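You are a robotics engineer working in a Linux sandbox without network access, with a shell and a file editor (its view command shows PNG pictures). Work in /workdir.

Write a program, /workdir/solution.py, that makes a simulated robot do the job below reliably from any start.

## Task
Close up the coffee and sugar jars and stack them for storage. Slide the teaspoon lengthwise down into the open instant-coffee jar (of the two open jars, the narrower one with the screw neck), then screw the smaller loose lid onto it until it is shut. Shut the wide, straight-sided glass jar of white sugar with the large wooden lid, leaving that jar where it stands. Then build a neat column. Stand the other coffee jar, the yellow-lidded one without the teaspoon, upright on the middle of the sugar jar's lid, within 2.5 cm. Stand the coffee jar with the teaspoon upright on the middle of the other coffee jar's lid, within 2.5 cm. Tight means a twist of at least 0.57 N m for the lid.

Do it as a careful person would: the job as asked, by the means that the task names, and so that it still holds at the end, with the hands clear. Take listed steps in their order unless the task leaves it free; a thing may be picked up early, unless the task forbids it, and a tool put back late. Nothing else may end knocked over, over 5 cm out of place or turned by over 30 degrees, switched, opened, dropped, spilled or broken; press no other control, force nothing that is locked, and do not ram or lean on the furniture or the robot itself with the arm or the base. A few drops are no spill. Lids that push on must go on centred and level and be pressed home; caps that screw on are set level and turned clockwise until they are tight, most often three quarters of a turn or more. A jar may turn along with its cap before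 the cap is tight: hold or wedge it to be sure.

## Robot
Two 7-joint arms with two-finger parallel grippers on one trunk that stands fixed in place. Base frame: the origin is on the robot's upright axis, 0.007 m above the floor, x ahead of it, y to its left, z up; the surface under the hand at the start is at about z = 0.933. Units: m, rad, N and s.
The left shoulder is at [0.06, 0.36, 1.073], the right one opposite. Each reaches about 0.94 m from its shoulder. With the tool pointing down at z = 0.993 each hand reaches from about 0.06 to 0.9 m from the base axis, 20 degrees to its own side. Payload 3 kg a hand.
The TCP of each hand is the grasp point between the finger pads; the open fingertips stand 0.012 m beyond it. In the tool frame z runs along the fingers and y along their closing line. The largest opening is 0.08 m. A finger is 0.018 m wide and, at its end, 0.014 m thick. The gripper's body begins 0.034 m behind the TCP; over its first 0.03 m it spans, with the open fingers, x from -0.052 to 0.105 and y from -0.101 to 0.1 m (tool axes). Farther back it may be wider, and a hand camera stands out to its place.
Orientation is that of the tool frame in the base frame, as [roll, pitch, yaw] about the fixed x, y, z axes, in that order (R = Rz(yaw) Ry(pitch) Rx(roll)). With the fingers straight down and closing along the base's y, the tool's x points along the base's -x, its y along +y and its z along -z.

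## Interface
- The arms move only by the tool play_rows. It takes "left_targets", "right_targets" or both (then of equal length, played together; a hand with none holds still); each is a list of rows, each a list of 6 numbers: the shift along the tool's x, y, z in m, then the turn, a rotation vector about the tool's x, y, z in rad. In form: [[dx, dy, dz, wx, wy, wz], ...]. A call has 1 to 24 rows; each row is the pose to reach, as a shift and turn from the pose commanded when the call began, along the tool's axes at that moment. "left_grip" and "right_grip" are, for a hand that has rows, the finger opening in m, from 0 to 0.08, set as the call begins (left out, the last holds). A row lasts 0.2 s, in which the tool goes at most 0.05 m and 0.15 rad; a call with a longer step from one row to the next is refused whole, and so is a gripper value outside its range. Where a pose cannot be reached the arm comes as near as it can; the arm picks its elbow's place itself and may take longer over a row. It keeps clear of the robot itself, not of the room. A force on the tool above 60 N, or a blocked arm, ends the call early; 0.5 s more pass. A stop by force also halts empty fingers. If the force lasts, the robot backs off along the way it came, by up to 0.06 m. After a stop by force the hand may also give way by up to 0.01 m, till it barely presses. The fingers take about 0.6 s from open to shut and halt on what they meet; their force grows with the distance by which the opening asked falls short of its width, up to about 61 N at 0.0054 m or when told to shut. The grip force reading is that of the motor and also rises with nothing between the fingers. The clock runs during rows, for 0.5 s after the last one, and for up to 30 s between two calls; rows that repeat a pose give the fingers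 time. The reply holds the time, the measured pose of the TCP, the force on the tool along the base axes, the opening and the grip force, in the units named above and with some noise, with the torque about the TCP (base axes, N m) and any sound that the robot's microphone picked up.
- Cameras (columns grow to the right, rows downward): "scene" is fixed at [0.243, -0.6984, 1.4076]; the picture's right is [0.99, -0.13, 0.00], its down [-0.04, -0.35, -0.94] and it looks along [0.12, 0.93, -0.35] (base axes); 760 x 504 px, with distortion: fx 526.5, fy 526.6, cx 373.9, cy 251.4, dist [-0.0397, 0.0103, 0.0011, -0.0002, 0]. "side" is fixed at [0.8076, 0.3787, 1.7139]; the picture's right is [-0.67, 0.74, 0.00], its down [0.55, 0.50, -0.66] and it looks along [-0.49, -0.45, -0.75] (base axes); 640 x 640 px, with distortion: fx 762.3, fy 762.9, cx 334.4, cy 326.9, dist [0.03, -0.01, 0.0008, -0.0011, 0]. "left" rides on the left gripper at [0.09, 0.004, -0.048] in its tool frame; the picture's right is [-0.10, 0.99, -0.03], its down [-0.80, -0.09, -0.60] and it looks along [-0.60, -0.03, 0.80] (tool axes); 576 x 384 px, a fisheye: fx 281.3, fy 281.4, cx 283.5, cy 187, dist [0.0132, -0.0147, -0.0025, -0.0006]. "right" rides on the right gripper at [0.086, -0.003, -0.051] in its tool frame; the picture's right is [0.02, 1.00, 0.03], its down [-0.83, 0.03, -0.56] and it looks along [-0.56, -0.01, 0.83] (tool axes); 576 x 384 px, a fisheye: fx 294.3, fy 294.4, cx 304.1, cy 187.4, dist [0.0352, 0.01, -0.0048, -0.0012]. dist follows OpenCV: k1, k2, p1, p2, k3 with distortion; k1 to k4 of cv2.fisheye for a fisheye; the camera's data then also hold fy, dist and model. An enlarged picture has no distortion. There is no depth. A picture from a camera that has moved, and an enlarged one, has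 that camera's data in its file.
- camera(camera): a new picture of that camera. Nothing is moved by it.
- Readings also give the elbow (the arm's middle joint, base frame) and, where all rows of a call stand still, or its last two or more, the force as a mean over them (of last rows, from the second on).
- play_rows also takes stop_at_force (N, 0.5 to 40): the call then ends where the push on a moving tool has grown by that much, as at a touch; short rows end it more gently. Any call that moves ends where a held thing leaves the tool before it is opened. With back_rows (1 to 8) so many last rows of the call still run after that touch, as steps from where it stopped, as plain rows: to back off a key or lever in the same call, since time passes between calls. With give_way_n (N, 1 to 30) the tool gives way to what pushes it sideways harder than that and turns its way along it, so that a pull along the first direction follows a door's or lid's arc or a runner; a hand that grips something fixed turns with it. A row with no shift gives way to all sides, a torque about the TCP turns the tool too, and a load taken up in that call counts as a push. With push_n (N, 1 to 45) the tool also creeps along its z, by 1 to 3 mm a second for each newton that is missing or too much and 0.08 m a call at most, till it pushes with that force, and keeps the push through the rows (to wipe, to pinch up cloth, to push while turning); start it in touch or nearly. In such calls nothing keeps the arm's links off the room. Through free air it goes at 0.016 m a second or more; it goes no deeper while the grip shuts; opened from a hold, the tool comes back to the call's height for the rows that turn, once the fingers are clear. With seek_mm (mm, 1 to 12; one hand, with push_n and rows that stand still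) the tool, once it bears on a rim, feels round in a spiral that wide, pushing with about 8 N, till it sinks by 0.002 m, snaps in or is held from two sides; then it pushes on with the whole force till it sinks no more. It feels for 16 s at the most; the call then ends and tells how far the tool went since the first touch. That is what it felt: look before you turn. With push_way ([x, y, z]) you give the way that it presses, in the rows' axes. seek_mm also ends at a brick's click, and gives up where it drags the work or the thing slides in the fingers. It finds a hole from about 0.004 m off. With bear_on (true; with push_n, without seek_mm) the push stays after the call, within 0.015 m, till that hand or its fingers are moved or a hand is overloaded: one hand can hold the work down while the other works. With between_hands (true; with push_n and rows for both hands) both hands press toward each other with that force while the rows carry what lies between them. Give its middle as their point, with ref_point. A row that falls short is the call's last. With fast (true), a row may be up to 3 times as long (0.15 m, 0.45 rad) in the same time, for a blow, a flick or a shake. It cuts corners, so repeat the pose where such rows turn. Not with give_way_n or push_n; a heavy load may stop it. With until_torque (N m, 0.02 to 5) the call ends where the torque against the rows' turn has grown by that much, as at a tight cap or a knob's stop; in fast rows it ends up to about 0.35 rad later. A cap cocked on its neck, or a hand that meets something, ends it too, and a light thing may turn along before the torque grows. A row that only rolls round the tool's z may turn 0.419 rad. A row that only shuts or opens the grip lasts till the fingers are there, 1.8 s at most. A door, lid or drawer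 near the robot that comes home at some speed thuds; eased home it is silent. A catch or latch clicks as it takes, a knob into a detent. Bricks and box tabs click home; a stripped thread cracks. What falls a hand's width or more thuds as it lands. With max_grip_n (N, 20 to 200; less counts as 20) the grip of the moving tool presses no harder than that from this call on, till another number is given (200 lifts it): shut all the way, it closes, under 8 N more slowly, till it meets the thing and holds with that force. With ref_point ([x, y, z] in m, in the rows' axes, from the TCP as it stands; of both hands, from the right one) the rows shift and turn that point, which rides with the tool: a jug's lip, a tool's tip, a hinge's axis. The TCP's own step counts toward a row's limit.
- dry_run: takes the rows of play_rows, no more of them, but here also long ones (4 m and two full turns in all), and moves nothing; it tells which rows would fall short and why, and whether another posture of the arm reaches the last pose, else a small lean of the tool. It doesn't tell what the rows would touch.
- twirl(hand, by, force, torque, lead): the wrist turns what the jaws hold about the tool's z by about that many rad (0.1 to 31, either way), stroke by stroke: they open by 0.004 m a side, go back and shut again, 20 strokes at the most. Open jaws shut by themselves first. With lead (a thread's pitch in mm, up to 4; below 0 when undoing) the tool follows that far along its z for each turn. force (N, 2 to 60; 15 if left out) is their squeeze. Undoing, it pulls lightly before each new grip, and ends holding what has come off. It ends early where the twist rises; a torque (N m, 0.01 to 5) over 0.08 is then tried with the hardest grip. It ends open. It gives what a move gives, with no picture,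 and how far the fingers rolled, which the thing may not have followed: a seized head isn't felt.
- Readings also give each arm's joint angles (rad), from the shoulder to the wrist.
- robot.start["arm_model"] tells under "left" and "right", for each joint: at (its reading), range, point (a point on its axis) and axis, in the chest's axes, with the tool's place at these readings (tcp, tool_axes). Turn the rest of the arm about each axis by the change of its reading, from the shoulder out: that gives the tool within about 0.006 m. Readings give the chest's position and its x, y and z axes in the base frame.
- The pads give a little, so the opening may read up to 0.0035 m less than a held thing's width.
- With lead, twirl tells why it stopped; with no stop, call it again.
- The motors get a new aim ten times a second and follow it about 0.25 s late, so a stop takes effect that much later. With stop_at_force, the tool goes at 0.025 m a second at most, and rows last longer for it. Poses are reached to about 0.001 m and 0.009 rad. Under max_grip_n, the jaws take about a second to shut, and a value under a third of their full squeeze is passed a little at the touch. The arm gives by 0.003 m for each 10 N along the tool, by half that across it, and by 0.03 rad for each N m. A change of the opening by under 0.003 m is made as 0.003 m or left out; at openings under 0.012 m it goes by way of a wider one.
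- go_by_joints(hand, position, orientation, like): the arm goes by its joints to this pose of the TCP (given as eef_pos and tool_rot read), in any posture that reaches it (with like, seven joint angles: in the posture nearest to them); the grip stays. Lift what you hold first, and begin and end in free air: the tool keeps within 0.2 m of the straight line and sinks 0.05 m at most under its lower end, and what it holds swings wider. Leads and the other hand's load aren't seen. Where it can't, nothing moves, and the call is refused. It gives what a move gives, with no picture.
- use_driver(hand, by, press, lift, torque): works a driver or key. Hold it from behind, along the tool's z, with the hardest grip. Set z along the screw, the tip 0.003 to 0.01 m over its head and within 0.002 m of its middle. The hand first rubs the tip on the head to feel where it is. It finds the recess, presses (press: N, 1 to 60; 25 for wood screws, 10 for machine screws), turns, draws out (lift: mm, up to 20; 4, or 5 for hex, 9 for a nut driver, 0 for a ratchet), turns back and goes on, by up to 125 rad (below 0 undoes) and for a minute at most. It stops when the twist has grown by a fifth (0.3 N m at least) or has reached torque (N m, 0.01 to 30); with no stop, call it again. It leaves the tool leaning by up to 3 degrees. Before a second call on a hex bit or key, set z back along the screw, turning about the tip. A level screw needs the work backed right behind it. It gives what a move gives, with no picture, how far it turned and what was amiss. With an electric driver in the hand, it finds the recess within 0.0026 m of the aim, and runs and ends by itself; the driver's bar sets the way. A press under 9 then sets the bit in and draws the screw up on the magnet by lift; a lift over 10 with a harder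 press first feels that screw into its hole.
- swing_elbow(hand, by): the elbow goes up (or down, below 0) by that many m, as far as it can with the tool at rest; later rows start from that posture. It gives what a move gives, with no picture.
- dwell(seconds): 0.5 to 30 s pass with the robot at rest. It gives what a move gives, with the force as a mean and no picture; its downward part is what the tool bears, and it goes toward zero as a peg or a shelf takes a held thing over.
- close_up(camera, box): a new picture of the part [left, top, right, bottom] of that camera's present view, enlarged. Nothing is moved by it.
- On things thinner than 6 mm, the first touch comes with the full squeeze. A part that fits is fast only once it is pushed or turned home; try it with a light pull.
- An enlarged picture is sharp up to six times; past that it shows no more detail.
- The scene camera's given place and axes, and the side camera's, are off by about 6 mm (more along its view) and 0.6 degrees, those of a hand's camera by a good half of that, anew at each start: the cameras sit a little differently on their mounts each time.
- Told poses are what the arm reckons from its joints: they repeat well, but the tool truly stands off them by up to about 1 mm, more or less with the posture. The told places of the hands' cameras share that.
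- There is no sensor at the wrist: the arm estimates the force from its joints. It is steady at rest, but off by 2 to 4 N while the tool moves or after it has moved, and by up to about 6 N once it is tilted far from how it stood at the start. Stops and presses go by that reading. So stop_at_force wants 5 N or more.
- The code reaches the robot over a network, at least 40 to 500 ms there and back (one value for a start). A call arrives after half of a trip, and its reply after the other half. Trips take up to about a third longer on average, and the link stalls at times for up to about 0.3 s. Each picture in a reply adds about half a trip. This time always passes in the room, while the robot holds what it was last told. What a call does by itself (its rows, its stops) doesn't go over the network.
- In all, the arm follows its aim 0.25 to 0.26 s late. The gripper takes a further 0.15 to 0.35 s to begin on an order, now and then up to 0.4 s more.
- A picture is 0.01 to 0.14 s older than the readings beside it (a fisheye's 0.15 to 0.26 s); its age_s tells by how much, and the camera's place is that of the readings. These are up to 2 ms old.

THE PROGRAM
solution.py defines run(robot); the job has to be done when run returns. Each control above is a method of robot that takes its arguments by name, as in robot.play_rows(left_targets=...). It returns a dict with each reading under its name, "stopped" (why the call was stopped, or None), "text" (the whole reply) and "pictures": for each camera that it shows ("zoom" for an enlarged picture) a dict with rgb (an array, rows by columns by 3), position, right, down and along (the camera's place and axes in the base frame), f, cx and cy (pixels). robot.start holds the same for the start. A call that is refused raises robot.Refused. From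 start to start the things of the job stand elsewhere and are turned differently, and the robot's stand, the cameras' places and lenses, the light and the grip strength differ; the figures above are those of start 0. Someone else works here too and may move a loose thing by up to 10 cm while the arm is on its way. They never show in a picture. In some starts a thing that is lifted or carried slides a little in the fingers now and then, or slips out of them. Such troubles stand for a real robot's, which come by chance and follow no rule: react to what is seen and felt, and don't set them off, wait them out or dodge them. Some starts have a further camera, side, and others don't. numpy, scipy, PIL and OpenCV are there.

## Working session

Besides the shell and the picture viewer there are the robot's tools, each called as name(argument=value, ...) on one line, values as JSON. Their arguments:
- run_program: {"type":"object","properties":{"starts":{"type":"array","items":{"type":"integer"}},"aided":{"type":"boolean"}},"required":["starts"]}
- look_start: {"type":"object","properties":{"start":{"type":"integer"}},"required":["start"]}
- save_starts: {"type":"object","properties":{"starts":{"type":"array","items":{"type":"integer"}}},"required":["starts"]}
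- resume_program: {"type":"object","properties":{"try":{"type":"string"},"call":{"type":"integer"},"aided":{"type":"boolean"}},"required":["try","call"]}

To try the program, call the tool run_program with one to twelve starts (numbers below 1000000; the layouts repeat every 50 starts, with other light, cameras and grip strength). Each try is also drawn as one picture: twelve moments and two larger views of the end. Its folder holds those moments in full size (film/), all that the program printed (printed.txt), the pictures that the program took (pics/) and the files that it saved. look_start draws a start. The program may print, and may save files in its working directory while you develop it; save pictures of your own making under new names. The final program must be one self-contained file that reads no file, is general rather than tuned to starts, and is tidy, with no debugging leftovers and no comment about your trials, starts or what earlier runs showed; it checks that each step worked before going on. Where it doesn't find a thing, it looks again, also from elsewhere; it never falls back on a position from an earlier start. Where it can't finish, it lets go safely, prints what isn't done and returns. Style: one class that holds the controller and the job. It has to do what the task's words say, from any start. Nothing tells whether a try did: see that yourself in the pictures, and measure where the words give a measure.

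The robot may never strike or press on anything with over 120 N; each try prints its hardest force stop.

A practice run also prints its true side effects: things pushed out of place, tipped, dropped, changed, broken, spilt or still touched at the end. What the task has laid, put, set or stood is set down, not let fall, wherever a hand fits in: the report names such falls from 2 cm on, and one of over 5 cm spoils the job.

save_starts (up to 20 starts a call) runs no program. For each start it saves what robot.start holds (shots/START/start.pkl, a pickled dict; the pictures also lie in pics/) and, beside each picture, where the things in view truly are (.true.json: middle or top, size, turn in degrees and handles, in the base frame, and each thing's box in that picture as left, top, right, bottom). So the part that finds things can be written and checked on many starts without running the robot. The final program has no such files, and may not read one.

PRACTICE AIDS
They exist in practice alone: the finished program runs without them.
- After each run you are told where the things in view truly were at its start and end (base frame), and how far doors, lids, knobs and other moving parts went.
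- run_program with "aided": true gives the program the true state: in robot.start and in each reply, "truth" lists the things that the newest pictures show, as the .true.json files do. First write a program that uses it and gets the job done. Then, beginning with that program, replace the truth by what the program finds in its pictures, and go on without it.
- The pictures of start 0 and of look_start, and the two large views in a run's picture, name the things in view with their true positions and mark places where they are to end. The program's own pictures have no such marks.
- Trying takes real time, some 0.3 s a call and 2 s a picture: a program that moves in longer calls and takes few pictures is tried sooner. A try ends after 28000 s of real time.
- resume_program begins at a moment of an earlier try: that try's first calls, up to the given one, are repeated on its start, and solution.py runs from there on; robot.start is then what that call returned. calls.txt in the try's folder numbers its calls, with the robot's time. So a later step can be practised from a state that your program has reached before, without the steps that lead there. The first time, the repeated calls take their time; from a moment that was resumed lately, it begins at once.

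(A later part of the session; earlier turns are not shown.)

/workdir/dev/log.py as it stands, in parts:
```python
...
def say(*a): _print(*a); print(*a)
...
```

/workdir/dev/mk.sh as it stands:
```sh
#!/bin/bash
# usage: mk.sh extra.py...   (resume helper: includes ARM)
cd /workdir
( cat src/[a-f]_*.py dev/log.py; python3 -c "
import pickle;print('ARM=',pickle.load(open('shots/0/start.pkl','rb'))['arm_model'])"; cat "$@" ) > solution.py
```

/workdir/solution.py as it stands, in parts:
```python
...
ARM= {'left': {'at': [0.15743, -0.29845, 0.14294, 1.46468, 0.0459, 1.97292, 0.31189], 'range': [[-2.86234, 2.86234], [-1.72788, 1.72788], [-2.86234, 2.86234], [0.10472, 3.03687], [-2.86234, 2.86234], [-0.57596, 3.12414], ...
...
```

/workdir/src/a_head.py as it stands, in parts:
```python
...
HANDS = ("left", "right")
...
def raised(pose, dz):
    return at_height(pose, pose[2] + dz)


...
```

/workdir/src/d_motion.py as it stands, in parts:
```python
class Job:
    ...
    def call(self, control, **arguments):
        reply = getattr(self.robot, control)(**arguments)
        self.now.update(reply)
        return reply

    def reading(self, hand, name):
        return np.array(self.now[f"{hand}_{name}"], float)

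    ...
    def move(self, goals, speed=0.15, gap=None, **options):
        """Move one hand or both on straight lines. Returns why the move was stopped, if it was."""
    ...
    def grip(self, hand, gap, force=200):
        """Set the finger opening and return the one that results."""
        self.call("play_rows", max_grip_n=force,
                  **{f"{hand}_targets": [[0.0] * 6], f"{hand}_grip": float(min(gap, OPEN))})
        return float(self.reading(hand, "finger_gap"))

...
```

run_program(starts=[4,6,7,8,9,10], aided=true)

```text
start 4: the program ran to its end; ended at 311 s after 175 calls; force stops 0; side effects: none; picture: runs/032_start4/film.png
truly, at the start (base frame, m): teaspoon middle [0.418, -0.016, 0.94], turned -155.0 degrees; coffee jar top [0.556, 0.146, 0.937], turned -146.0 degrees; coffee jar middle [0.556, 0.146, 1.015], turned -146.0 degrees; glass storage jar middle [0.666, -0.18, 1.015], turned -1.0 degrees; coffee jar middle [0.69, 0.064, 1.015], turned 142.0 degrees; lid middle [0.484, -0.159, 0.946], turned -86.0 degrees; lid middle [0.69, 0.064, 1.087], turned 142.0 degrees; lid middle [0.654, 0.227, 0.946], turned -86.0 degrees; saucer middle [0.709, -0.33, 0.943], turned -73.0 degrees
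truly, at the end (base frame, m): teaspoon middle [0.563, 0.159, 1.001], turned -22.0 degrees; coffee jar top [0.558, 0.155, 0.937], turned 49.0 degrees; coffee jar middle [0.558, 0.155, 1.015], turned 49.0 degrees; glass storage jar middle [0.666, -0.18, 1.015], turned -1.0 degrees; coffee jar middle [0.69, 0.064, 1.015], turned 142.0 degrees; lid middle [0.484, -0.159, 0.946], turned -86.0 degrees; lid middle [0.69, 0.064, 1.087], turned 142.0 degrees
  slide 52 spoon l [ 4. -0.  0.] tilt 72 h 0.28
  moved 69 spoon [-4.  5.  0.] yaw -99 tilt 87 hands [0.14, 0.76]
Trouble 112 while tightening the cap: a move ended early (stopped in row 5 (left hand): the held thing left the tool; the commanded pose is now the measured one)
  moved 113 jar [ 1. 43. -5.] yaw 1 tilt 0 hands [0.25, 0.74]
  survey 141 6 wo 0.72/0.07 fu 0.66/0.48 su 0.47/0.14 ja 0.48/0.01 []
Trouble 147 while tightening the cap: no clear way to reach the open coffee jar
Trouble 157 while tightening the cap: no clear way to reach the open coffee jar
Trouble 165 while tightening the cap: no clear way to reach the open coffee jar
Trouble 172 while tightening the cap: no clear way to reach the open coffee jar
Not done: tightening the cap; shutting the sugar jar; standing the full coffee jar on the sugar jar; standing the jar with the teaspoon on top

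start 6: the program ran to its end; ended at 660 s after 332 calls; force stops 0; side effects: none; picture: runs/032_start6/film.png
truly, at the start (base frame, m): teaspoon middle [0.273, 0.011, 0.954], turned 105.0 degrees; coffee jar top [0.296, 0.221, 0.951], turned -97.0 degrees; coffee jar middle [0.296, 0.221, 1.028], turned -97.0 degrees; glass storage jar middle [0.45, -0.155, 1.029], turned 129.0 degrees; coffee jar middle [0.49, 0.036, 1.028], turned 18.0 degrees; lid middle [0.324, -0.164, 0.959], turned -83.0 degrees; lid middle [0.49, 0.036, 1.1], turned 18.0 degrees; saucer middle [0.544, -0.313, 0.956], turned -86.0 degrees
truly, at the end (base frame, m): teaspoon middle [0.452, -0.149, 1.36], turned 46.0 degrees; coffee jar top [0.45, -0.152, 1.296], turned -45.0 degrees; coffee jar middle [0.45, -0.152, 1.374], turned -45.0 degrees; glass storage jar middle [0.45, -0.155, 1.029], turned 129.0 degrees; coffee jar middle [0.451, -0.152, 1.207], turned 20.0 degrees; lid middle [0.45, -0.155, 1.113], turned -80.0 degrees; lid middle [0.451, -0.152, 1.279], turned 20.0 degrees; lid middle [0.45, -0.152, 1.446], turned -18.0 degrees; enamel mug middle [0.438, -0.575, 0.987], turned -66.0 degrees
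truly, parts that move: spray bottle trigger turns from 0 (shut) to 20 (open) degrees: -0 at the start, -0 to -0 on the way, -0 at the end
  moved 209 wood [  -4. -137.    0.] yaw 0 tilt 0 hands [0.14, 0.55]
   253 heard: snap
   318 heard: pop
   319 heard: snap
The job is done.

start 7: the program ran to its end; ended at 703 s after 331 calls; force stops 0; side effects: none; picture: runs/032_start7/film.png
truly, at the start (base frame, m): teaspoon middle [0.252, 0.284, 0.943], turned 23.0 degrees; coffee jar top [0.355, 0.167, 0.94], turned -154.0 degrees; coffee jar middle [0.355, 0.167, 1.017], turned -154.0 degrees; glass storage jar middle [0.44, -0.085, 1.018], turned 67.0 degrees; coffee jar middle [0.486, 0.116, 1.017], turned 172.0 degrees; lid middle [0.281, -0.085, 0.948], turned -84.0 degrees; lid middle [0.486, 0.116, 1.089], turned 172.0 degrees; lid middle [0.478, 0.289, 0.949], turned -86.0 degrees
truly, at the end (base frame, m): teaspoon middle [0.442, -0.087, 1.349], turned -33.0 degrees; coffee jar top [0.439, -0.084, 1.286], turned 88.0 degrees; coffee jar middle [0.439, -0.085, 1.363], turned 88.0 degrees; glass storage jar middle [0.44, -0.085, 1.018], turned 67.0 degrees; coffee jar middle [0.441, -0.084, 1.197], turned 173.0 degrees; lid middle [0.44, -0.085, 1.102], turned -88.0 degrees; lid middle [0.441, -0.084, 1.269], turned 173.0 degrees; enamel mug middle [0.321, -0.428, 0.976], turned -122.0 degrees; lid middle [0.439, -0.085, 1.435], turned -67.0 degrees
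truly, parts that move: spray bottle trigger turns from 0 (shut) to 20 (open) degrees: -0 at the start, -0 to -0 on the way, -0 at the end
  slide 65 spoon l [-5.  0.  0.] tilt 84 h 0.27
  slide 140 jar r [-1. -2.  3.] tilt 1 h 0.25
  moved 181 wood [  68. -107.    0.] yaw 0 tilt 0 hands [0.13, 0.61]
  moved 182 wood [  69. -108.    0.] yaw 0 tilt 0 hands [0.13, 0.54]
  there? 201 wood False [ 4.1 -1.2  0. ] q 0.51 true err 0.7 0.3 0.1
   237 heard: snap
   317 heard: pop
   318 heard: snap
The job is done.

start 8: the program ran to its end; ended at 751 s after 397 calls; force stops 1, the hardest at 60 N; side effects: none; picture: runs/032_start8/film.png
truly, at the start (base frame, m): teaspoon middle [0.346, 0.247, 0.944], turned 11.0 degrees; coffee jar top [0.301, 0.105, 0.941], turned 121.0 degrees; coffee jar middle [0.301, 0.105, 1.019], turned 121.0 degrees; glass storage jar middle [0.563, -0.127, 1.019], turned -75.0 degrees; coffee jar middle [0.513, 0.043, 1.019], turned -71.0 degrees; lid middle [0.324, -0.124, 0.95], turned -95.0 degrees; lid middle [0.513, 0.043, 1.091], turned -71.0 degrees
truly, at the end (base frame, m): teaspoon middle [0.567, -0.124, 1.35], turned 44.0 degrees; coffee jar top [0.564, -0.127, 1.287], turned 43.0 degrees; coffee jar middle [0.564, -0.127, 1.364], turned 43.0 degrees; glass storage jar middle [0.563, -0.127, 1.019], turned -75.0 degrees; coffee jar middle [0.563, -0.127, 1.198], turned -71.0 degrees; lid middle [0.563, -0.127, 1.104], turned -94.0 degrees; lid middle [0.563, -0.127, 1.27], turned -71.0 degrees; enamel mug middle [0.355, -0.532, 0.977], turned -124.0 degrees; lid middle [0.565, -0.127, 1.436], turned -56.0 degrees
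truly, parts that move: spray bottle trigger turns from 0 (shut) to 20 (open) degrees: -0 at the start, -0 to -0 on the way, -0 at the end
  moved 188 wood [  8. -28.   0.] yaw 0 tilt 0 hands [0.04, 0.58]
Trouble 188 while shutting the sugar jar: a move ended early (stopped in row 7 (left hand): the force on the tool passed its limit at 60 N (the readings are from after the stop); the commanded pose is now the measured one)
  survey 226 6 wo 0.71/0.11 fu 0.71/0.67 su 0.47/0.13 ja 0.63/0.01 []
  moved 250 wood [  48. -126.    0.] yaw 0 tilt 0 hands [0.14, 0.56]
   319 heard: snap
   384 heard: pop
   385 heard: snap
The job is done.

start 9: the program ran to its end; ended at 833 s after 403 calls; force stops 0; side effects: none; picture: runs/032_start9/film.png
truly, at the start (base frame, m): teaspoon middle [0.485, 0.079, 0.953], turned 71.0 degrees; coffee jar top [0.551, 0.268, 0.95], turned -81.0 degrees; coffee jar middle [0.551, 0.268, 1.027], turned -81.0 degrees; glass storage jar middle [0.628, -0.166, 1.028], turned 96.0 degrees; coffee jar middle [0.717, 0.017, 1.027], turned -104.0 degrees; lid middle [0.507, -0.175, 0.959], turned -84.0 degrees; lid middle [0.717, 0.017, 1.099], turned -104.0 degrees
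truly, at the end (base frame, m): teaspoon middle [0.626, -0.169, 1.36], turned -87.0 degrees; coffee jar top [0.627, -0.165, 1.297], turned 156.0 degrees; coffee jar middle [0.627, -0.165, 1.375], turned 156.0 degrees; glass storage jar middle [0.628, -0.166, 1.028], turned 96.0 degrees; coffee jar middle [0.627, -0.166, 1.208], turned -143.0 degrees; lid middle [0.628, -0.166, 1.114], turned -86.0 degrees; lid middle [0.627, -0.166, 1.28], turned -143.0 degrees; lid middle [0.627, -0.165, 1.447], turned -155.0 degrees
truly, parts that move: spray bottle trigger turns from 0 (shut) to 20 (open) degrees: -0 at the start, -0 to -0 on the way, -0 at the end
  there? 34 spoon False [ 0.2 -1.4 -2.9] q 0.24 true err 0.3 1.1 -0.5 yaw 0.8
Trouble 57 while putting the teaspoon into the coffee jar: the left arm found no way to its pose
  survey 96 6 wo 0.70/0.05 ca 0.59/0.14 fu 0.61/0.03 su 0.44/0.14 ja 0.11/0.03 sp 0.92/0.28 []
The job is done.

start 10: the program ran to its end; ended at 706 s after 384 calls; force stops 0; side effects: coffee jar tipped; coffee jar was dropped, not set down; picture: runs/032_start10/film.png
truly, at the start (base frame, m): teaspoon middle [0.34, 0.041, 0.937], turned 138.0 degrees; coffee jar top [0.31, 0.204, 0.934], turned 37.0 degrees; coffee jar middle [0.31, 0.204, 1.011], turned 37.0 degrees; glass storage jar middle [0.362, -0.267, 1.012], turned 98.0 degrees; coffee jar middle [0.487, -0.04, 1.011], turned 36.0 degrees; lid middle [0.249, -0.128, 0.943], turned -91.0 degrees; lid middle [0.487, -0.04, 1.083], turned 36.0 degrees; lid middle [0.446, 0.268, 0.943], turned -87.0 degrees
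truly, at the end (base frame, m): teaspoon middle [0.268, 0.332, 0.944], turned -106.0 degrees; coffee jar top [0.248, 0.265, 0.969], turned 165.0 degrees; coffee jar middle [0.269, 0.34, 0.969], turned 165.0 degrees; glass storage jar middle [0.362, -0.267, 1.012], turned 98.0 degrees; coffee jar middle [0.487, -0.04, 1.011], turned 36.0 degrees; lid middle [0.249, -0.128, 0.943], turned -91.0 degrees; lid middle [0.487, -0.04, 1.083], turned 36.0 degrees; enamel mug middle [0.305, -0.537, 0.97], turned -115.0 degrees
truly, parts that move: spray bottle trigger turns from 0 (shut) to 20 (open) degrees: -0 at the start, -0 to -0 on the way, -0 at the end
Trouble 142 while tightening the cap: a move ended early (stopped in row 6 (right hand): the held thing left the tool; the commanded pose is now the measured one)
Trouble 153 while tightening the cap: the fingers missed the open coffee jar
  survey 184 6 wo 0.59/0.07 fu 0.71/0.01 su 0.47/0.12 ja 0.01/0.01 ['jar']
  survey 207 6 wo 0.41/0.05 fu 0.67/0.01 su 0.40/0.14 ja 0.01/0.01 ['jar']
  survey 228 6 wo 0.66/0.11 fu 0.73/0.03 su 0.56/0.12 ja 0.02/0.01 ['jar']
Trouble 228 while tightening the cap: not in sight: open coffee jar
  survey 258 6 wo 0.59/0.05 fu 0.72/0.01 su 0.47/0.12 ja 0.01/0.01 ['jar']
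Trouble 306 while tightening the cap: not in sight: open coffee jar
Trouble 382 while tightening the cap: not in sight: open coffee jar
Not done: tightening the cap; shutting the sugar jar; standing the full coffee jar on the sugar jar; standing the jar with the teaspoon on top
```

```bash
cd /workdir && cat > dev/seg.sh <<'EOF'
#!/bin/bash
# seg.sh run from to [grep -v pattern]
sed -n "/^$2 /,/^$3 /p" /workdir/runs/$1/log.txt | grep -v "dwell\|close_${4:+\|$4}" | sed 's/play_r//; s/stopped in //; s/the commanded.*//; s/the force on the tool changed by as much as was asked/touch/' | tr -s ' ' | cut -c1-200
EOF
chmod +x dev/seg.sh; dev/seg.sh 032_start4 109 114 "~ spoon\|~ cap"; echo; dev/seg.sh 032_start10 139 153 "~ spoon\|~ cap"; echo; dev/seg.sh 032_start8 185 189; echo; dev/seg.sh 032_start9 50 66
```

```text
109 201s l [0.5567 0.1446 1.0845] h-1 t0 F[-1.3 0.2 10.7] Tz -0.1 g 0.0655 
 ~ jar [0.557 0.145 1.015] yaw 49 tilt 0 z [0.933 1.096] in l [ 0. -0. 70.]
110 202s l [0.5569 0.1453 1.0844] h-2 t0 F[-0.2 0. 1.1] Tz -0.18 g 0.0655 
sunk 0.0030999999999998806
111 203s l [0.5566 0.1456 1.1044] h-1 t0 F[ 1.2 1.6 -3.5] Tz -0.17 g 0.0655 
 ~ jar [0.557 0.145 1.034] yaw 49 tilt 0 z [0.953 1.116] in l [ 0. 1. 70.]
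112 205s l [0.5559 0.1456 1.2032] h-2 t0 F[1. 1. 0.6] Tz -0.07 g 0.0414 STOP row 5 (left hand): the held thing left the tool; 
 ~ jar [0.557 0.112 1.02 ] yaw 48 tilt 22 z [0.923 1.116]
Trouble 112 while tightening the cap: a move ended early (row 5 (left hand): the held thing left the tool; 
113 207s l [0.5556 0.1456 1.2631] h-2 t0 F[-0.5 0.7 -0.5] Tz -0.09 g 0.0 
 moved 113 jar [ 1. 43. -5.] yaw 1 tilt 0 hands [0.25, 0.74]
 ~ jar [0.558 0.155 1.015] yaw 49 tilt 0 z [0.933 1.096]
 plan look at the table: best 0.64 ok 117/192 cpu 11
114 209s go_by_ l [0.5031 0.112 1.2499] h30 t10 F[1.1 1.6 0.2] Tz -0.02 g 0.0 

139 251s r [0.3101 0.2036 1.082 ] h-205 t-0 F[ 1.1 -3.8 12. ] Tz -0.02 g 0.0645 
 ~ jar [0.31 0.204 1.011] yaw -127 tilt 0 z [0.93 1.093] in r [ 1. 0. 71.]
140 252s r [0.3091 0.2036 1.0823] h-205 t-0 F[ 1.2 -2.1 2.6] Tz -0.05 g 0.0645 
 ~ jar [0.309 0.204 1.012] yaw -127 tilt 0 z [0.93 1.093] in r [ 0. 0. 70.]
sunk 0.0032000000000000917
141 254s r [0.3089 0.204 1.1026] h-206 t0 F[ 0.7 -1.8 -2.7] Tz -0.09 g 0.0645 
 ~ jar [0.309 0.205 1.032] yaw -127 tilt 0 z [0.95 1.114] in r [ 0. 1. 71.]
142 255s r [0.3083 0.2034 1.2375] h-205 t-0 F[-1.2 -1.3 1.4] Tz -0.06 g 0.0549 STOP row 6 (right hand): the held thing left the tool; 
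 ~ jar [0.331 0.323 0.972] yaw 163 tilt 91 z [0.915 1.029]
Trouble 142 while tightening the cap: a move ended early (row 6 (right hand): the held thing left the tool; 
 plan put the open coffee jar down: best 0.00 ok 14/25 cpu 12
143 257s r [0.3084 0.2038 1.2808] h-205 t0 F[-0.4 0.3 0. ] Tz 0.03 g 0.0 
 ~ jar [0.271 0.339 0.969] yaw 164 tilt 90 z [0.912 1.026]
144 258s r [0.3093 0.204 1.2807] h-205 t0 F[-0.6 0.3 -0.1] Tz 0.01 g 0.0 
 ~ jar [0.269 0.34 0.969] yaw 165 tilt 90 z [0.912 1.026]
145 262s r [0.3094 0.2044 1.1105] h-205 t0 F[ 0.5 -0.4 1.2] Tz 0.07 g 0.0 
146 266s r [0.3096 0.2044 1.0734] h-205 t0 F[-0.3 -0.6 2.4] Tz 0.17 g 0.0 
147 267s r [0.3093 0.2045 1.0934] h-205 t0 F[-1.2 -0.4 1.3] Tz -0.13 g 0.0 
148 269s r [0.3096 0.2039 1.2682] h-205 t0 F[-1.4 -0.1 0.3] Tz -0.06 g 0.0 
 plan hold the jar with both hands: best 0.47 ok 7/78 cpu 12
149 274s r [0.4204 0.12 1.3303] h-120 t0 F[0.3 0.2 1.1] Tz 0.04 g 0.0 
150 278s go_by_ l [0.4921 0.2484 1.2443] h60 t-90 F[-0.2 3.8 1. ] Tz 0.32 g 0.0135 
151 282s l [0.4232 0.1261 1.2445] h60 t-90 F[-1. 3. 0.4] Tz 0.24 g 0.0801 
152 283s l [0.4232 0.1263 1.2445] h60 t-90 F[-1.2 2.8 0.4] Tz 0.24 g 0.0 
153 285s l [0.4232 0.1263 1.2445] h60 t-90 F[-1.2 2.8 0.5] Tz 0.25 g 0.0798 

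185 350s l [ 0.3236 -0.1242 0.987 ] h120 t0 F[ 0.8 -0.1 1.4] Tz -0.09 g 0.05 
186 352s l [ 0.3237 -0.1242 0.9746] h120 t0 F[ 0. -1.1 0.6] Tz -0.21 g 0.05 STOP row 8 (left hand): touch; 
187 353s l [ 0.3238 -0.1242 0.9746] h120 t0 F[-1.1 1.3 7.3] Tz -0.23 g 0.05 
188 355s l [ 0.3329 -0.159 0.9744] h120 t0 F[0.4 0.8 2.7] Tz -0.21 g 0.05 STOP row 7 (left hand): the force on the tool passed its limit at 60 N (the readings are from after the stop); 
 moved 188 wood [ 8. -28. 0.] yaw 0 tilt 0 hands [0.04, 0.58]
 ~ wood [ 0.332 -0.152 0.95 ] yaw -95 tilt 0 z [0.937 0.963] in l [ 6. 3. 24.]
Trouble 188 while shutting the sugar jar: a move ended early (row 7 (left hand): the force on the tool passed its limit at 60 N (the readings are from after the stop); 
189 357s l [ 0.3329 -0.1589 1.0348] h120 t0 F[-0.4 0.9 0.1] Tz -0.32 g 0.05 

50 105s r [0.4766 0.0554 0.9612] h72 t-15 F[ 0.4 -0.3 0.9] Tz 0.23 g 0.0347 
51 106s r [0.4766 0.0554 0.9611] h72 t-15 F[ 0.4 -0.3 1. ] Tz 0.23 g 0.0063 
 felt [0.0008] True table err before -0.7 after -0.0
52 109s r [0.4768 0.0551 1.0193] h72 t-15 F[ 0.8 -1.5 0.8] Tz -0.02 g 0.0063 
 ~ spoon [0.485 0.079 1.011] yaw 71 tilt 0 z [1.004 1.018] in r [27. 0. 2.]
53 112s r [0.4631 0.0402 1.2856] h72 t-15 F[ 0.6 -0.5 -1.1] Tz 0.15 g 0.0063 
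 ~ spoon [0.471 0.064 1.278] yaw 71 tilt 0 z [1.27 1.285] in r [26. 0. 1.]
 plan hand the teaspoon over: best 0.71 ok 37/144 cpu 9
54 go_by_joints REFUSED it found no way there; nothing moved {'hand': 'left', 'position': [0.39876025889210664, 0.02958327832184895, 1.4528554161764473], 'like': [0.8221561983458943, -0.33397945533493
55 114s go_by_ l [0.4486 0.2836 1.4285] h181 t-13 F[ 1.3 -1.6 2.7] Tz 0.22 g 0.0801 
 ~ spoon [0.471 0.065 1.279] yaw 71 tilt 0 z [1.271 1.286] in r [26. 0. 1.]
56 go_by_joints REFUSED it found no way there; nothing moved {'hand': 'left', 'position': [0.39876025889210664, 0.02958327832184895, 1.4528554161764473], 'like': [0.8221561983458943, -0.33397945533493
57 go_by_joints REFUSED it found no way there; nothing moved {'hand': 'left', 'position': [0.4422209885485701, 0.15552144283311356, 1.4424373555280834], 'like': [0.6870780991729472, -0.399989727667466
Trouble 57 while putting the teaspoon into the coffee jar: the left arm found no way to its pose
58 118s l [0.4254 0.2837 1.5251] h180 t-14 F[ 0. -2.2 1.1] Tz 0.21 g 0.0801 
 ~ spoon [0.472 0.064 1.278] yaw 71 tilt 0 z [1.271 1.285] in r [27. 1. 1.]
 plan park an arm: best 0.52 ok 4/4 cpu 9
59 121s go_by_ l [0.3005 0.6193 1.3959] h209 t0 F[-1.7 0. -0.4] Tz 0.18 g 0.0801 
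 ~ spoon [0.471 0.064 1.278] yaw 71 tilt 0 z [1.27 1.285] in r [26. 0. 1.]
 plan put the teaspoon down: best 0.08 ok 14/25 cpu 9
60 122s r [0.4633 0.0404 1.2857] h72 t-15 F[ 0.2 -0.8 -0.5] Tz 0.3 g 0.0063 
61 124s r [0.4848 0.0799 1.1548] h43 t-15 F[-0.1 -1.8 1.2] Tz 0.09 g 0.0063 
 ~ spoon [0.503 0.097 1.147] yaw 43 tilt 0 z [1.139 1.154] in r [26. 0. 1.]
62 128s r [0.4844 0.0794 0.9849] h43 t-15 F[ 0.5 -1.1 -0.2] Tz 0.19 g 0.0063 
 ~ spoon [0.503 0.096 0.977] yaw 43 tilt 0 z [0.97 0.984] in r [26. 1. 1.]
63 132s r [0.4844 0.0803 0.961 ] h43 t-15 F[-0.4 -1.4 0.8] Tz 0.11 g 0.0063 STOP row 12 (right hand): touch; 
 ~ spoon [0.503 0.097 0.953] yaw 43 tilt 0 z [0.946 0.96 ] in r [26. 1. 1.]
64 133s r [0.4852 0.0797 0.961 ] h43 t-15 F[-0.7 -1.2 1.6] Tz 0.08 g 0.0115 
 ~ spoon [0.504 0.097 0.953] yaw 43 tilt 0 z [0.946 0.96 ] in r [27. 0. 1.]
65 135s r [0.4852 0.0797 0.961 ] h43 t-15 F[-0.8 -1.3 1.6] Tz 0.08 g 0.0801 
66 137s r [0.4847 0.0796 1.02 ] h43 t-15 F[ 1. -1.2 1.3] Tz 0.26 g 0.0801 
```

```bash
cd /workdir && cat > dev/res.py <<'EOF'
def resumed(robot,cls=None):
    """a job object for a resumed try"""
    robot.start['arm_model']=ARM
    st=dict(robot.start); st.update(robot.dwell(seconds=0.5)); pics={}; truth=[]
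    for c in ('scene','left','right'):
        r=robot.camera(camera=c); pics.update(r['pictures']); truth=r.get('truth')
    st['pictures']=pics; st['truth']=truth; robot.start.update(st)
    return (cls or Seeing)(robot)
EOF
cat > dev/r8.py <<'EOF'
def run(robot):
    j=resumed(robot); h=min(HANDS,key=lambda h:j.aim[h][2]); j.aim[h][4]=0
    j.grip(h,0,22)
    j.move({h:raised(j.aim[h],0.02)},0.05); say(j.move({h:raised(j.aim[h],0.175)}), j.aim[h][2])
    for _ in range(3):
        say(j.tr.get('jar'),j.tr.get('full')); j.call('dwell',seconds=1)
EOF
dev/mk.sh dev/seeing.py dev/res.py dev/r8.py; sed -n '139,142p' runs/032_start10/calls.txt;  sed -n '109,112p' runs/032_start4/calls.txt
```

```text
139 250.9 s play_rows
140 252.0 s play_rows
141 253.6 s play_rows
142 255.3 s play_rows
109 200.9 s play_rows
110 201.9 s play_rows
111 203.4 s play_rows
112 204.8 s play_rows
```

resume_program(try="032_start10", call=140, aided=true)

```text
start 10: the program ran to its end; ended at 265 s after 10 calls; force stops 0; side effects: coffee jar tipped; picture: runs/033_start10/film.png
truly, at the start (base frame, m): teaspoon middle [0.34, 0.041, 0.937], turned 138.0 degrees; coffee jar top [0.31, 0.204, 0.934], turned 37.0 degrees; coffee jar middle [0.31, 0.204, 1.011], turned 37.0 degrees; glass storage jar middle [0.362, -0.267, 1.012], turned 98.0 degrees; coffee jar middle [0.487, -0.04, 1.011], turned 36.0 degrees; lid middle [0.249, -0.128, 0.943], turned -91.0 degrees; lid middle [0.487, -0.04, 1.083], turned 36.0 degrees; lid middle [0.446, 0.268, 0.943], turned -87.0 degrees
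truly, at the end (base frame, m): teaspoon middle [0.37, 0.054, 0.945], turned 74.0 degrees; coffee jar top [0.391, 0.12, 0.969], turned 156.0 degrees; coffee jar middle [0.359, 0.049, 0.969], turned 156.0 degrees; glass storage jar middle [0.362, -0.267, 1.012], turned 98.0 degrees; coffee jar middle [0.487, -0.04, 1.011], turned 36.0 degrees; lid middle [0.249, -0.128, 0.943], turned -91.0 degrees; lid middle [0.487, -0.04, 1.083], turned 36.0 degrees; lid middle [0.329, -0.016, 0.968], turned -25.0 degrees
truly, parts that move: spray bottle trigger turns from 0 (shut) to 20 (open) degrees: -0 at the start, -0 to -0 on the way, -0 at the end
   3 heard: thud
stopped in row 6 (right hand): the held thing left the tool; the commanded pose is now the measured one 1.2354
[  0.357   0.05    0.969 156.     90.      0.919   1.019] [ 0.487 -0.04   1.011 36.     0.     0.93   1.093]
[  0.359   0.049   0.969 156.     90.      0.92    1.018] [ 0.487 -0.04   1.011 36.     0.     0.93   1.093]
[  0.359   0.049   0.969 156.     90.      0.919   1.018] [ 0.487 -0.04   1.011 36.     0.     0.93   1.093]
```

```bash
cd /workdir && for r in 031_start0 032_start9 032_start6 032_start7 032_start8 031_start18; do echo "== $r $(grep -m1 -o '~ sugar.*' runs/$r/log.txt | grep -o 'z \[.*')"; awk '/^heights/{f=1} f{print} /plan look/{if(f)exit}' runs/$r/log.txt | grep "heights\|~ wood\|heard\|F\[.* [1-9][0-9]\.[0-9 ]*\] Tz" | sed 's/play_r//; s/ in [lr].*//' | tr -s ' ' | cut -c1-110 | tail -6; grep "~ wood" runs/$r/log.txt | tail -1 | tr -s ' '; done; grep "plan reach the open\|plan hold" runs/032_start{4,9}/log.txt | head
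```

```text
== 031_start0 z [0.933 1.097]
heights [0.0014 0.0013 0.0013 0.0013]
209 385s r [ 0.5515 -0.0525 1.1256] h330 t0 F[-2.2 -3.6 33.8] Tz 0.28 g 0.0036 
 ~ wood [ 0.551 -0.052 1.101] yaw -91 tilt 0 z [1.088 1.114] in l [-69. 1. 53.] in r [-70. -1. 54.]
== 032_start9 z [0.946 1.11 ]
heights [0.0009 0.001 0.001 0.0009]
318 662s r [ 0.6283 -0.1662 1.1384] h120 t-0 F[-0.7 0.1 31.4] Tz 0.15 g 0.0038 
 ~ wood [ 0.628 -0.166 1.114] yaw -86 tilt 1 z [1.1 1.127]
 ~ wood [ 0.628 -0.166 1.114] yaw -86 tilt 0 z [1.101 1.127]
 ~ wood [ 0.628 -0.166 1.114] yaw -86 tilt 0 z [1.101 1.127] in r [-0. 0. 64.]
== 032_start6 z [0.947 1.111]
heights [0.0017 0.0017 0.0016 0.0016]
 253 heard: snap
253 503s r [ 0.4505 -0.1557 1.1388] h90 t-0 F[-3.2 -2.2 36.6] Tz 0.0 g 0.0044 ['heard: snap']
 ~ wood [ 0.45 -0.155 1.114] yaw -80 tilt 0 z [1.101 1.127]
 ~ wood [ 0.45 -0.155 1.113] yaw -80 tilt 0 z [1.101 1.126]
== 032_start7 z [0.936 1.1  ]
heights [ 0.0001 -0. -0. -0. ]
247 524s r [ 0.4404 -0.0851 1.1279] h30 t0 F[-7.2 -5.7 37.2] Tz 0.06 g 0.0048 
 ~ wood [ 0.44 -0.085 1.102] yaw -88 tilt 0 z [1.09 1.115]
== 032_start8 z [0.937 1.101]
heights [0.0097 0.0034 0.0007 0.0008]
 ~ wood [ 0.562 -0.127 1.106] yaw -94 tilt 0 z [1.093 1.118]
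heights [0.0009 0.0007 0.0008 0.0008]
 319 heard: snap
319 601s r [ 0.562 -0.1227 1.1293] h240 t-0 F[-4.1 -1.2 31.3] Tz 0.05 g 0.0037 ['heard: snap']
 ~ wood [ 0.563 -0.127 1.104] yaw -94 tilt 0 z [1.091 1.117]
 ~ wood [ 0.563 -0.127 1.104] yaw -94 tilt 0 z [1.091 1.117] in r [ 3. -3. 25.]
== 031_start18 z [0.937 1.101]
heights [ 0.0003 -0.0004 -0.0003 -0.0003]
304 537s r [ 0.4179 -0.0028 1.129 ] h0 t0 F[-5.4 -5.8 33.9] Tz 0.22 g 0.0031 
 ~ wood [ 0.417 -0.005 1.103] yaw -81 tilt 0 z [1.091 1.116]
runs/032_start4/log.txt:  plan reach the open coffee jar: best 0.11 ok 11/12 cpu 8
runs/032_start4/log.txt:  plan reach the open coffee jar: best 0.10 ok 10/30 cpu 11
runs/032_start4/log.txt:  plan reach the open coffee jar: best 100.33 ok 0/60 cpu 16
runs/032_start4/log.txt:  plan reach the open coffee jar: best 100.19 ok 0/60 cpu 19
runs/032_start4/log.txt:  plan reach the open coffee jar: best 100.25 ok 0/60 cpu 21
runs/032_start4/log.txt:  plan reach the open coffee jar: best 100.23 ok 0/60 cpu 23
runs/032_start9/log.txt:  plan reach the open coffee jar: best 0.11 ok 12/12 cpu 18
runs/032_start9/log.txt:  plan reach the open coffee jar: best 0.23 ok 148/360 cpu 25
runs/032_start9/log.txt:  plan reach the open coffee jar: best 0.41 ok 11/30 cpu 27
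runs/032_start9/log.txt:  plan hold the jar with both hands: best 0.49 ok 25/78 cpu 27
```

```bash
cd /workdir && cat > dev/r8.py <<'EOF'
def run(robot):
    j=resumed(robot)
    for h in HANDS: say(j.reading(h,'joint angles'), j.reading(h,'elbow'))
    p=robot.camera(camera='scene')['pictures']['scene']; say(p['position'])
    ims=[p['rgb'],robot.camera(camera='right')['pictures']['right']['rgb'],robot.camera(camera='left')['pictures']['left']['rgb']]
    cv2.imwrite('now.jpg',np.hstack([cv2.resize(i,None,fx=320/len(i),fy=320/len(i)) for i in ims])[:,:,::-1])
EOF
dev/mk.sh dev/seeing.py dev/res.py dev/r8.py
```

```text
(no output)
```

resume_program(try="032_start8", call=188, aided=true)

```text
start 8: the program ran to its end; ended at 366 s after 7 calls; force stops 0; side effects: none; picture: runs/034_start8/film.png
truly, at the start (base frame, m): teaspoon middle [0.346, 0.247, 0.944], turned 11.0 degrees; coffee jar top [0.301, 0.105, 0.941], turned 121.0 degrees; coffee jar middle [0.301, 0.105, 1.019], turned 121.0 degrees; glass storage jar middle [0.563, -0.127, 1.019], turned -75.0 degrees; coffee jar middle [0.513, 0.043, 1.019], turned -71.0 degrees; lid middle [0.324, -0.124, 0.95], turned -95.0 degrees; lid middle [0.513, 0.043, 1.091], turned -71.0 degrees
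truly, at the end (base frame, m): teaspoon middle [0.304, 0.109, 1.005], turned 43.0 degrees; coffee jar top [0.301, 0.106, 0.941], turned 42.0 degrees; coffee jar middle [0.301, 0.106, 1.019], turned 42.0 degrees; glass storage jar middle [0.563, -0.127, 1.019], turned -75.0 degrees; coffee jar middle [0.513, 0.043, 1.019], turned -71.0 degrees; lid middle [0.359, -0.252, 0.95], turned -95.0 degrees; lid middle [0.513, 0.043, 1.091], turned -71.0 degrees; enamel mug middle [0.355, -0.532, 0.977], turned -124.0 degrees; saucer middle [0.608, -0.32, 0.947], turned -116.0 degrees; lid middle [0.301, 0.106, 1.091], turned -56.0 degrees
truly, parts that move: spray bottle trigger turns from 0 (shut) to 20 (open) degrees: -0 at the start, -0 to -0 on the way, -0 at the end
[ 0.798  0.597  0.592  0.869 -0.323  1.752  0.201] [0.1912 0.1602 1.296 ]
[ 0.255 -0.611 -0.38   1.754 -0.229  1.953  0.347] [-0.0469 -0.4199  1.376 ]
[ 0.1538 -0.7464  1.3103]
```

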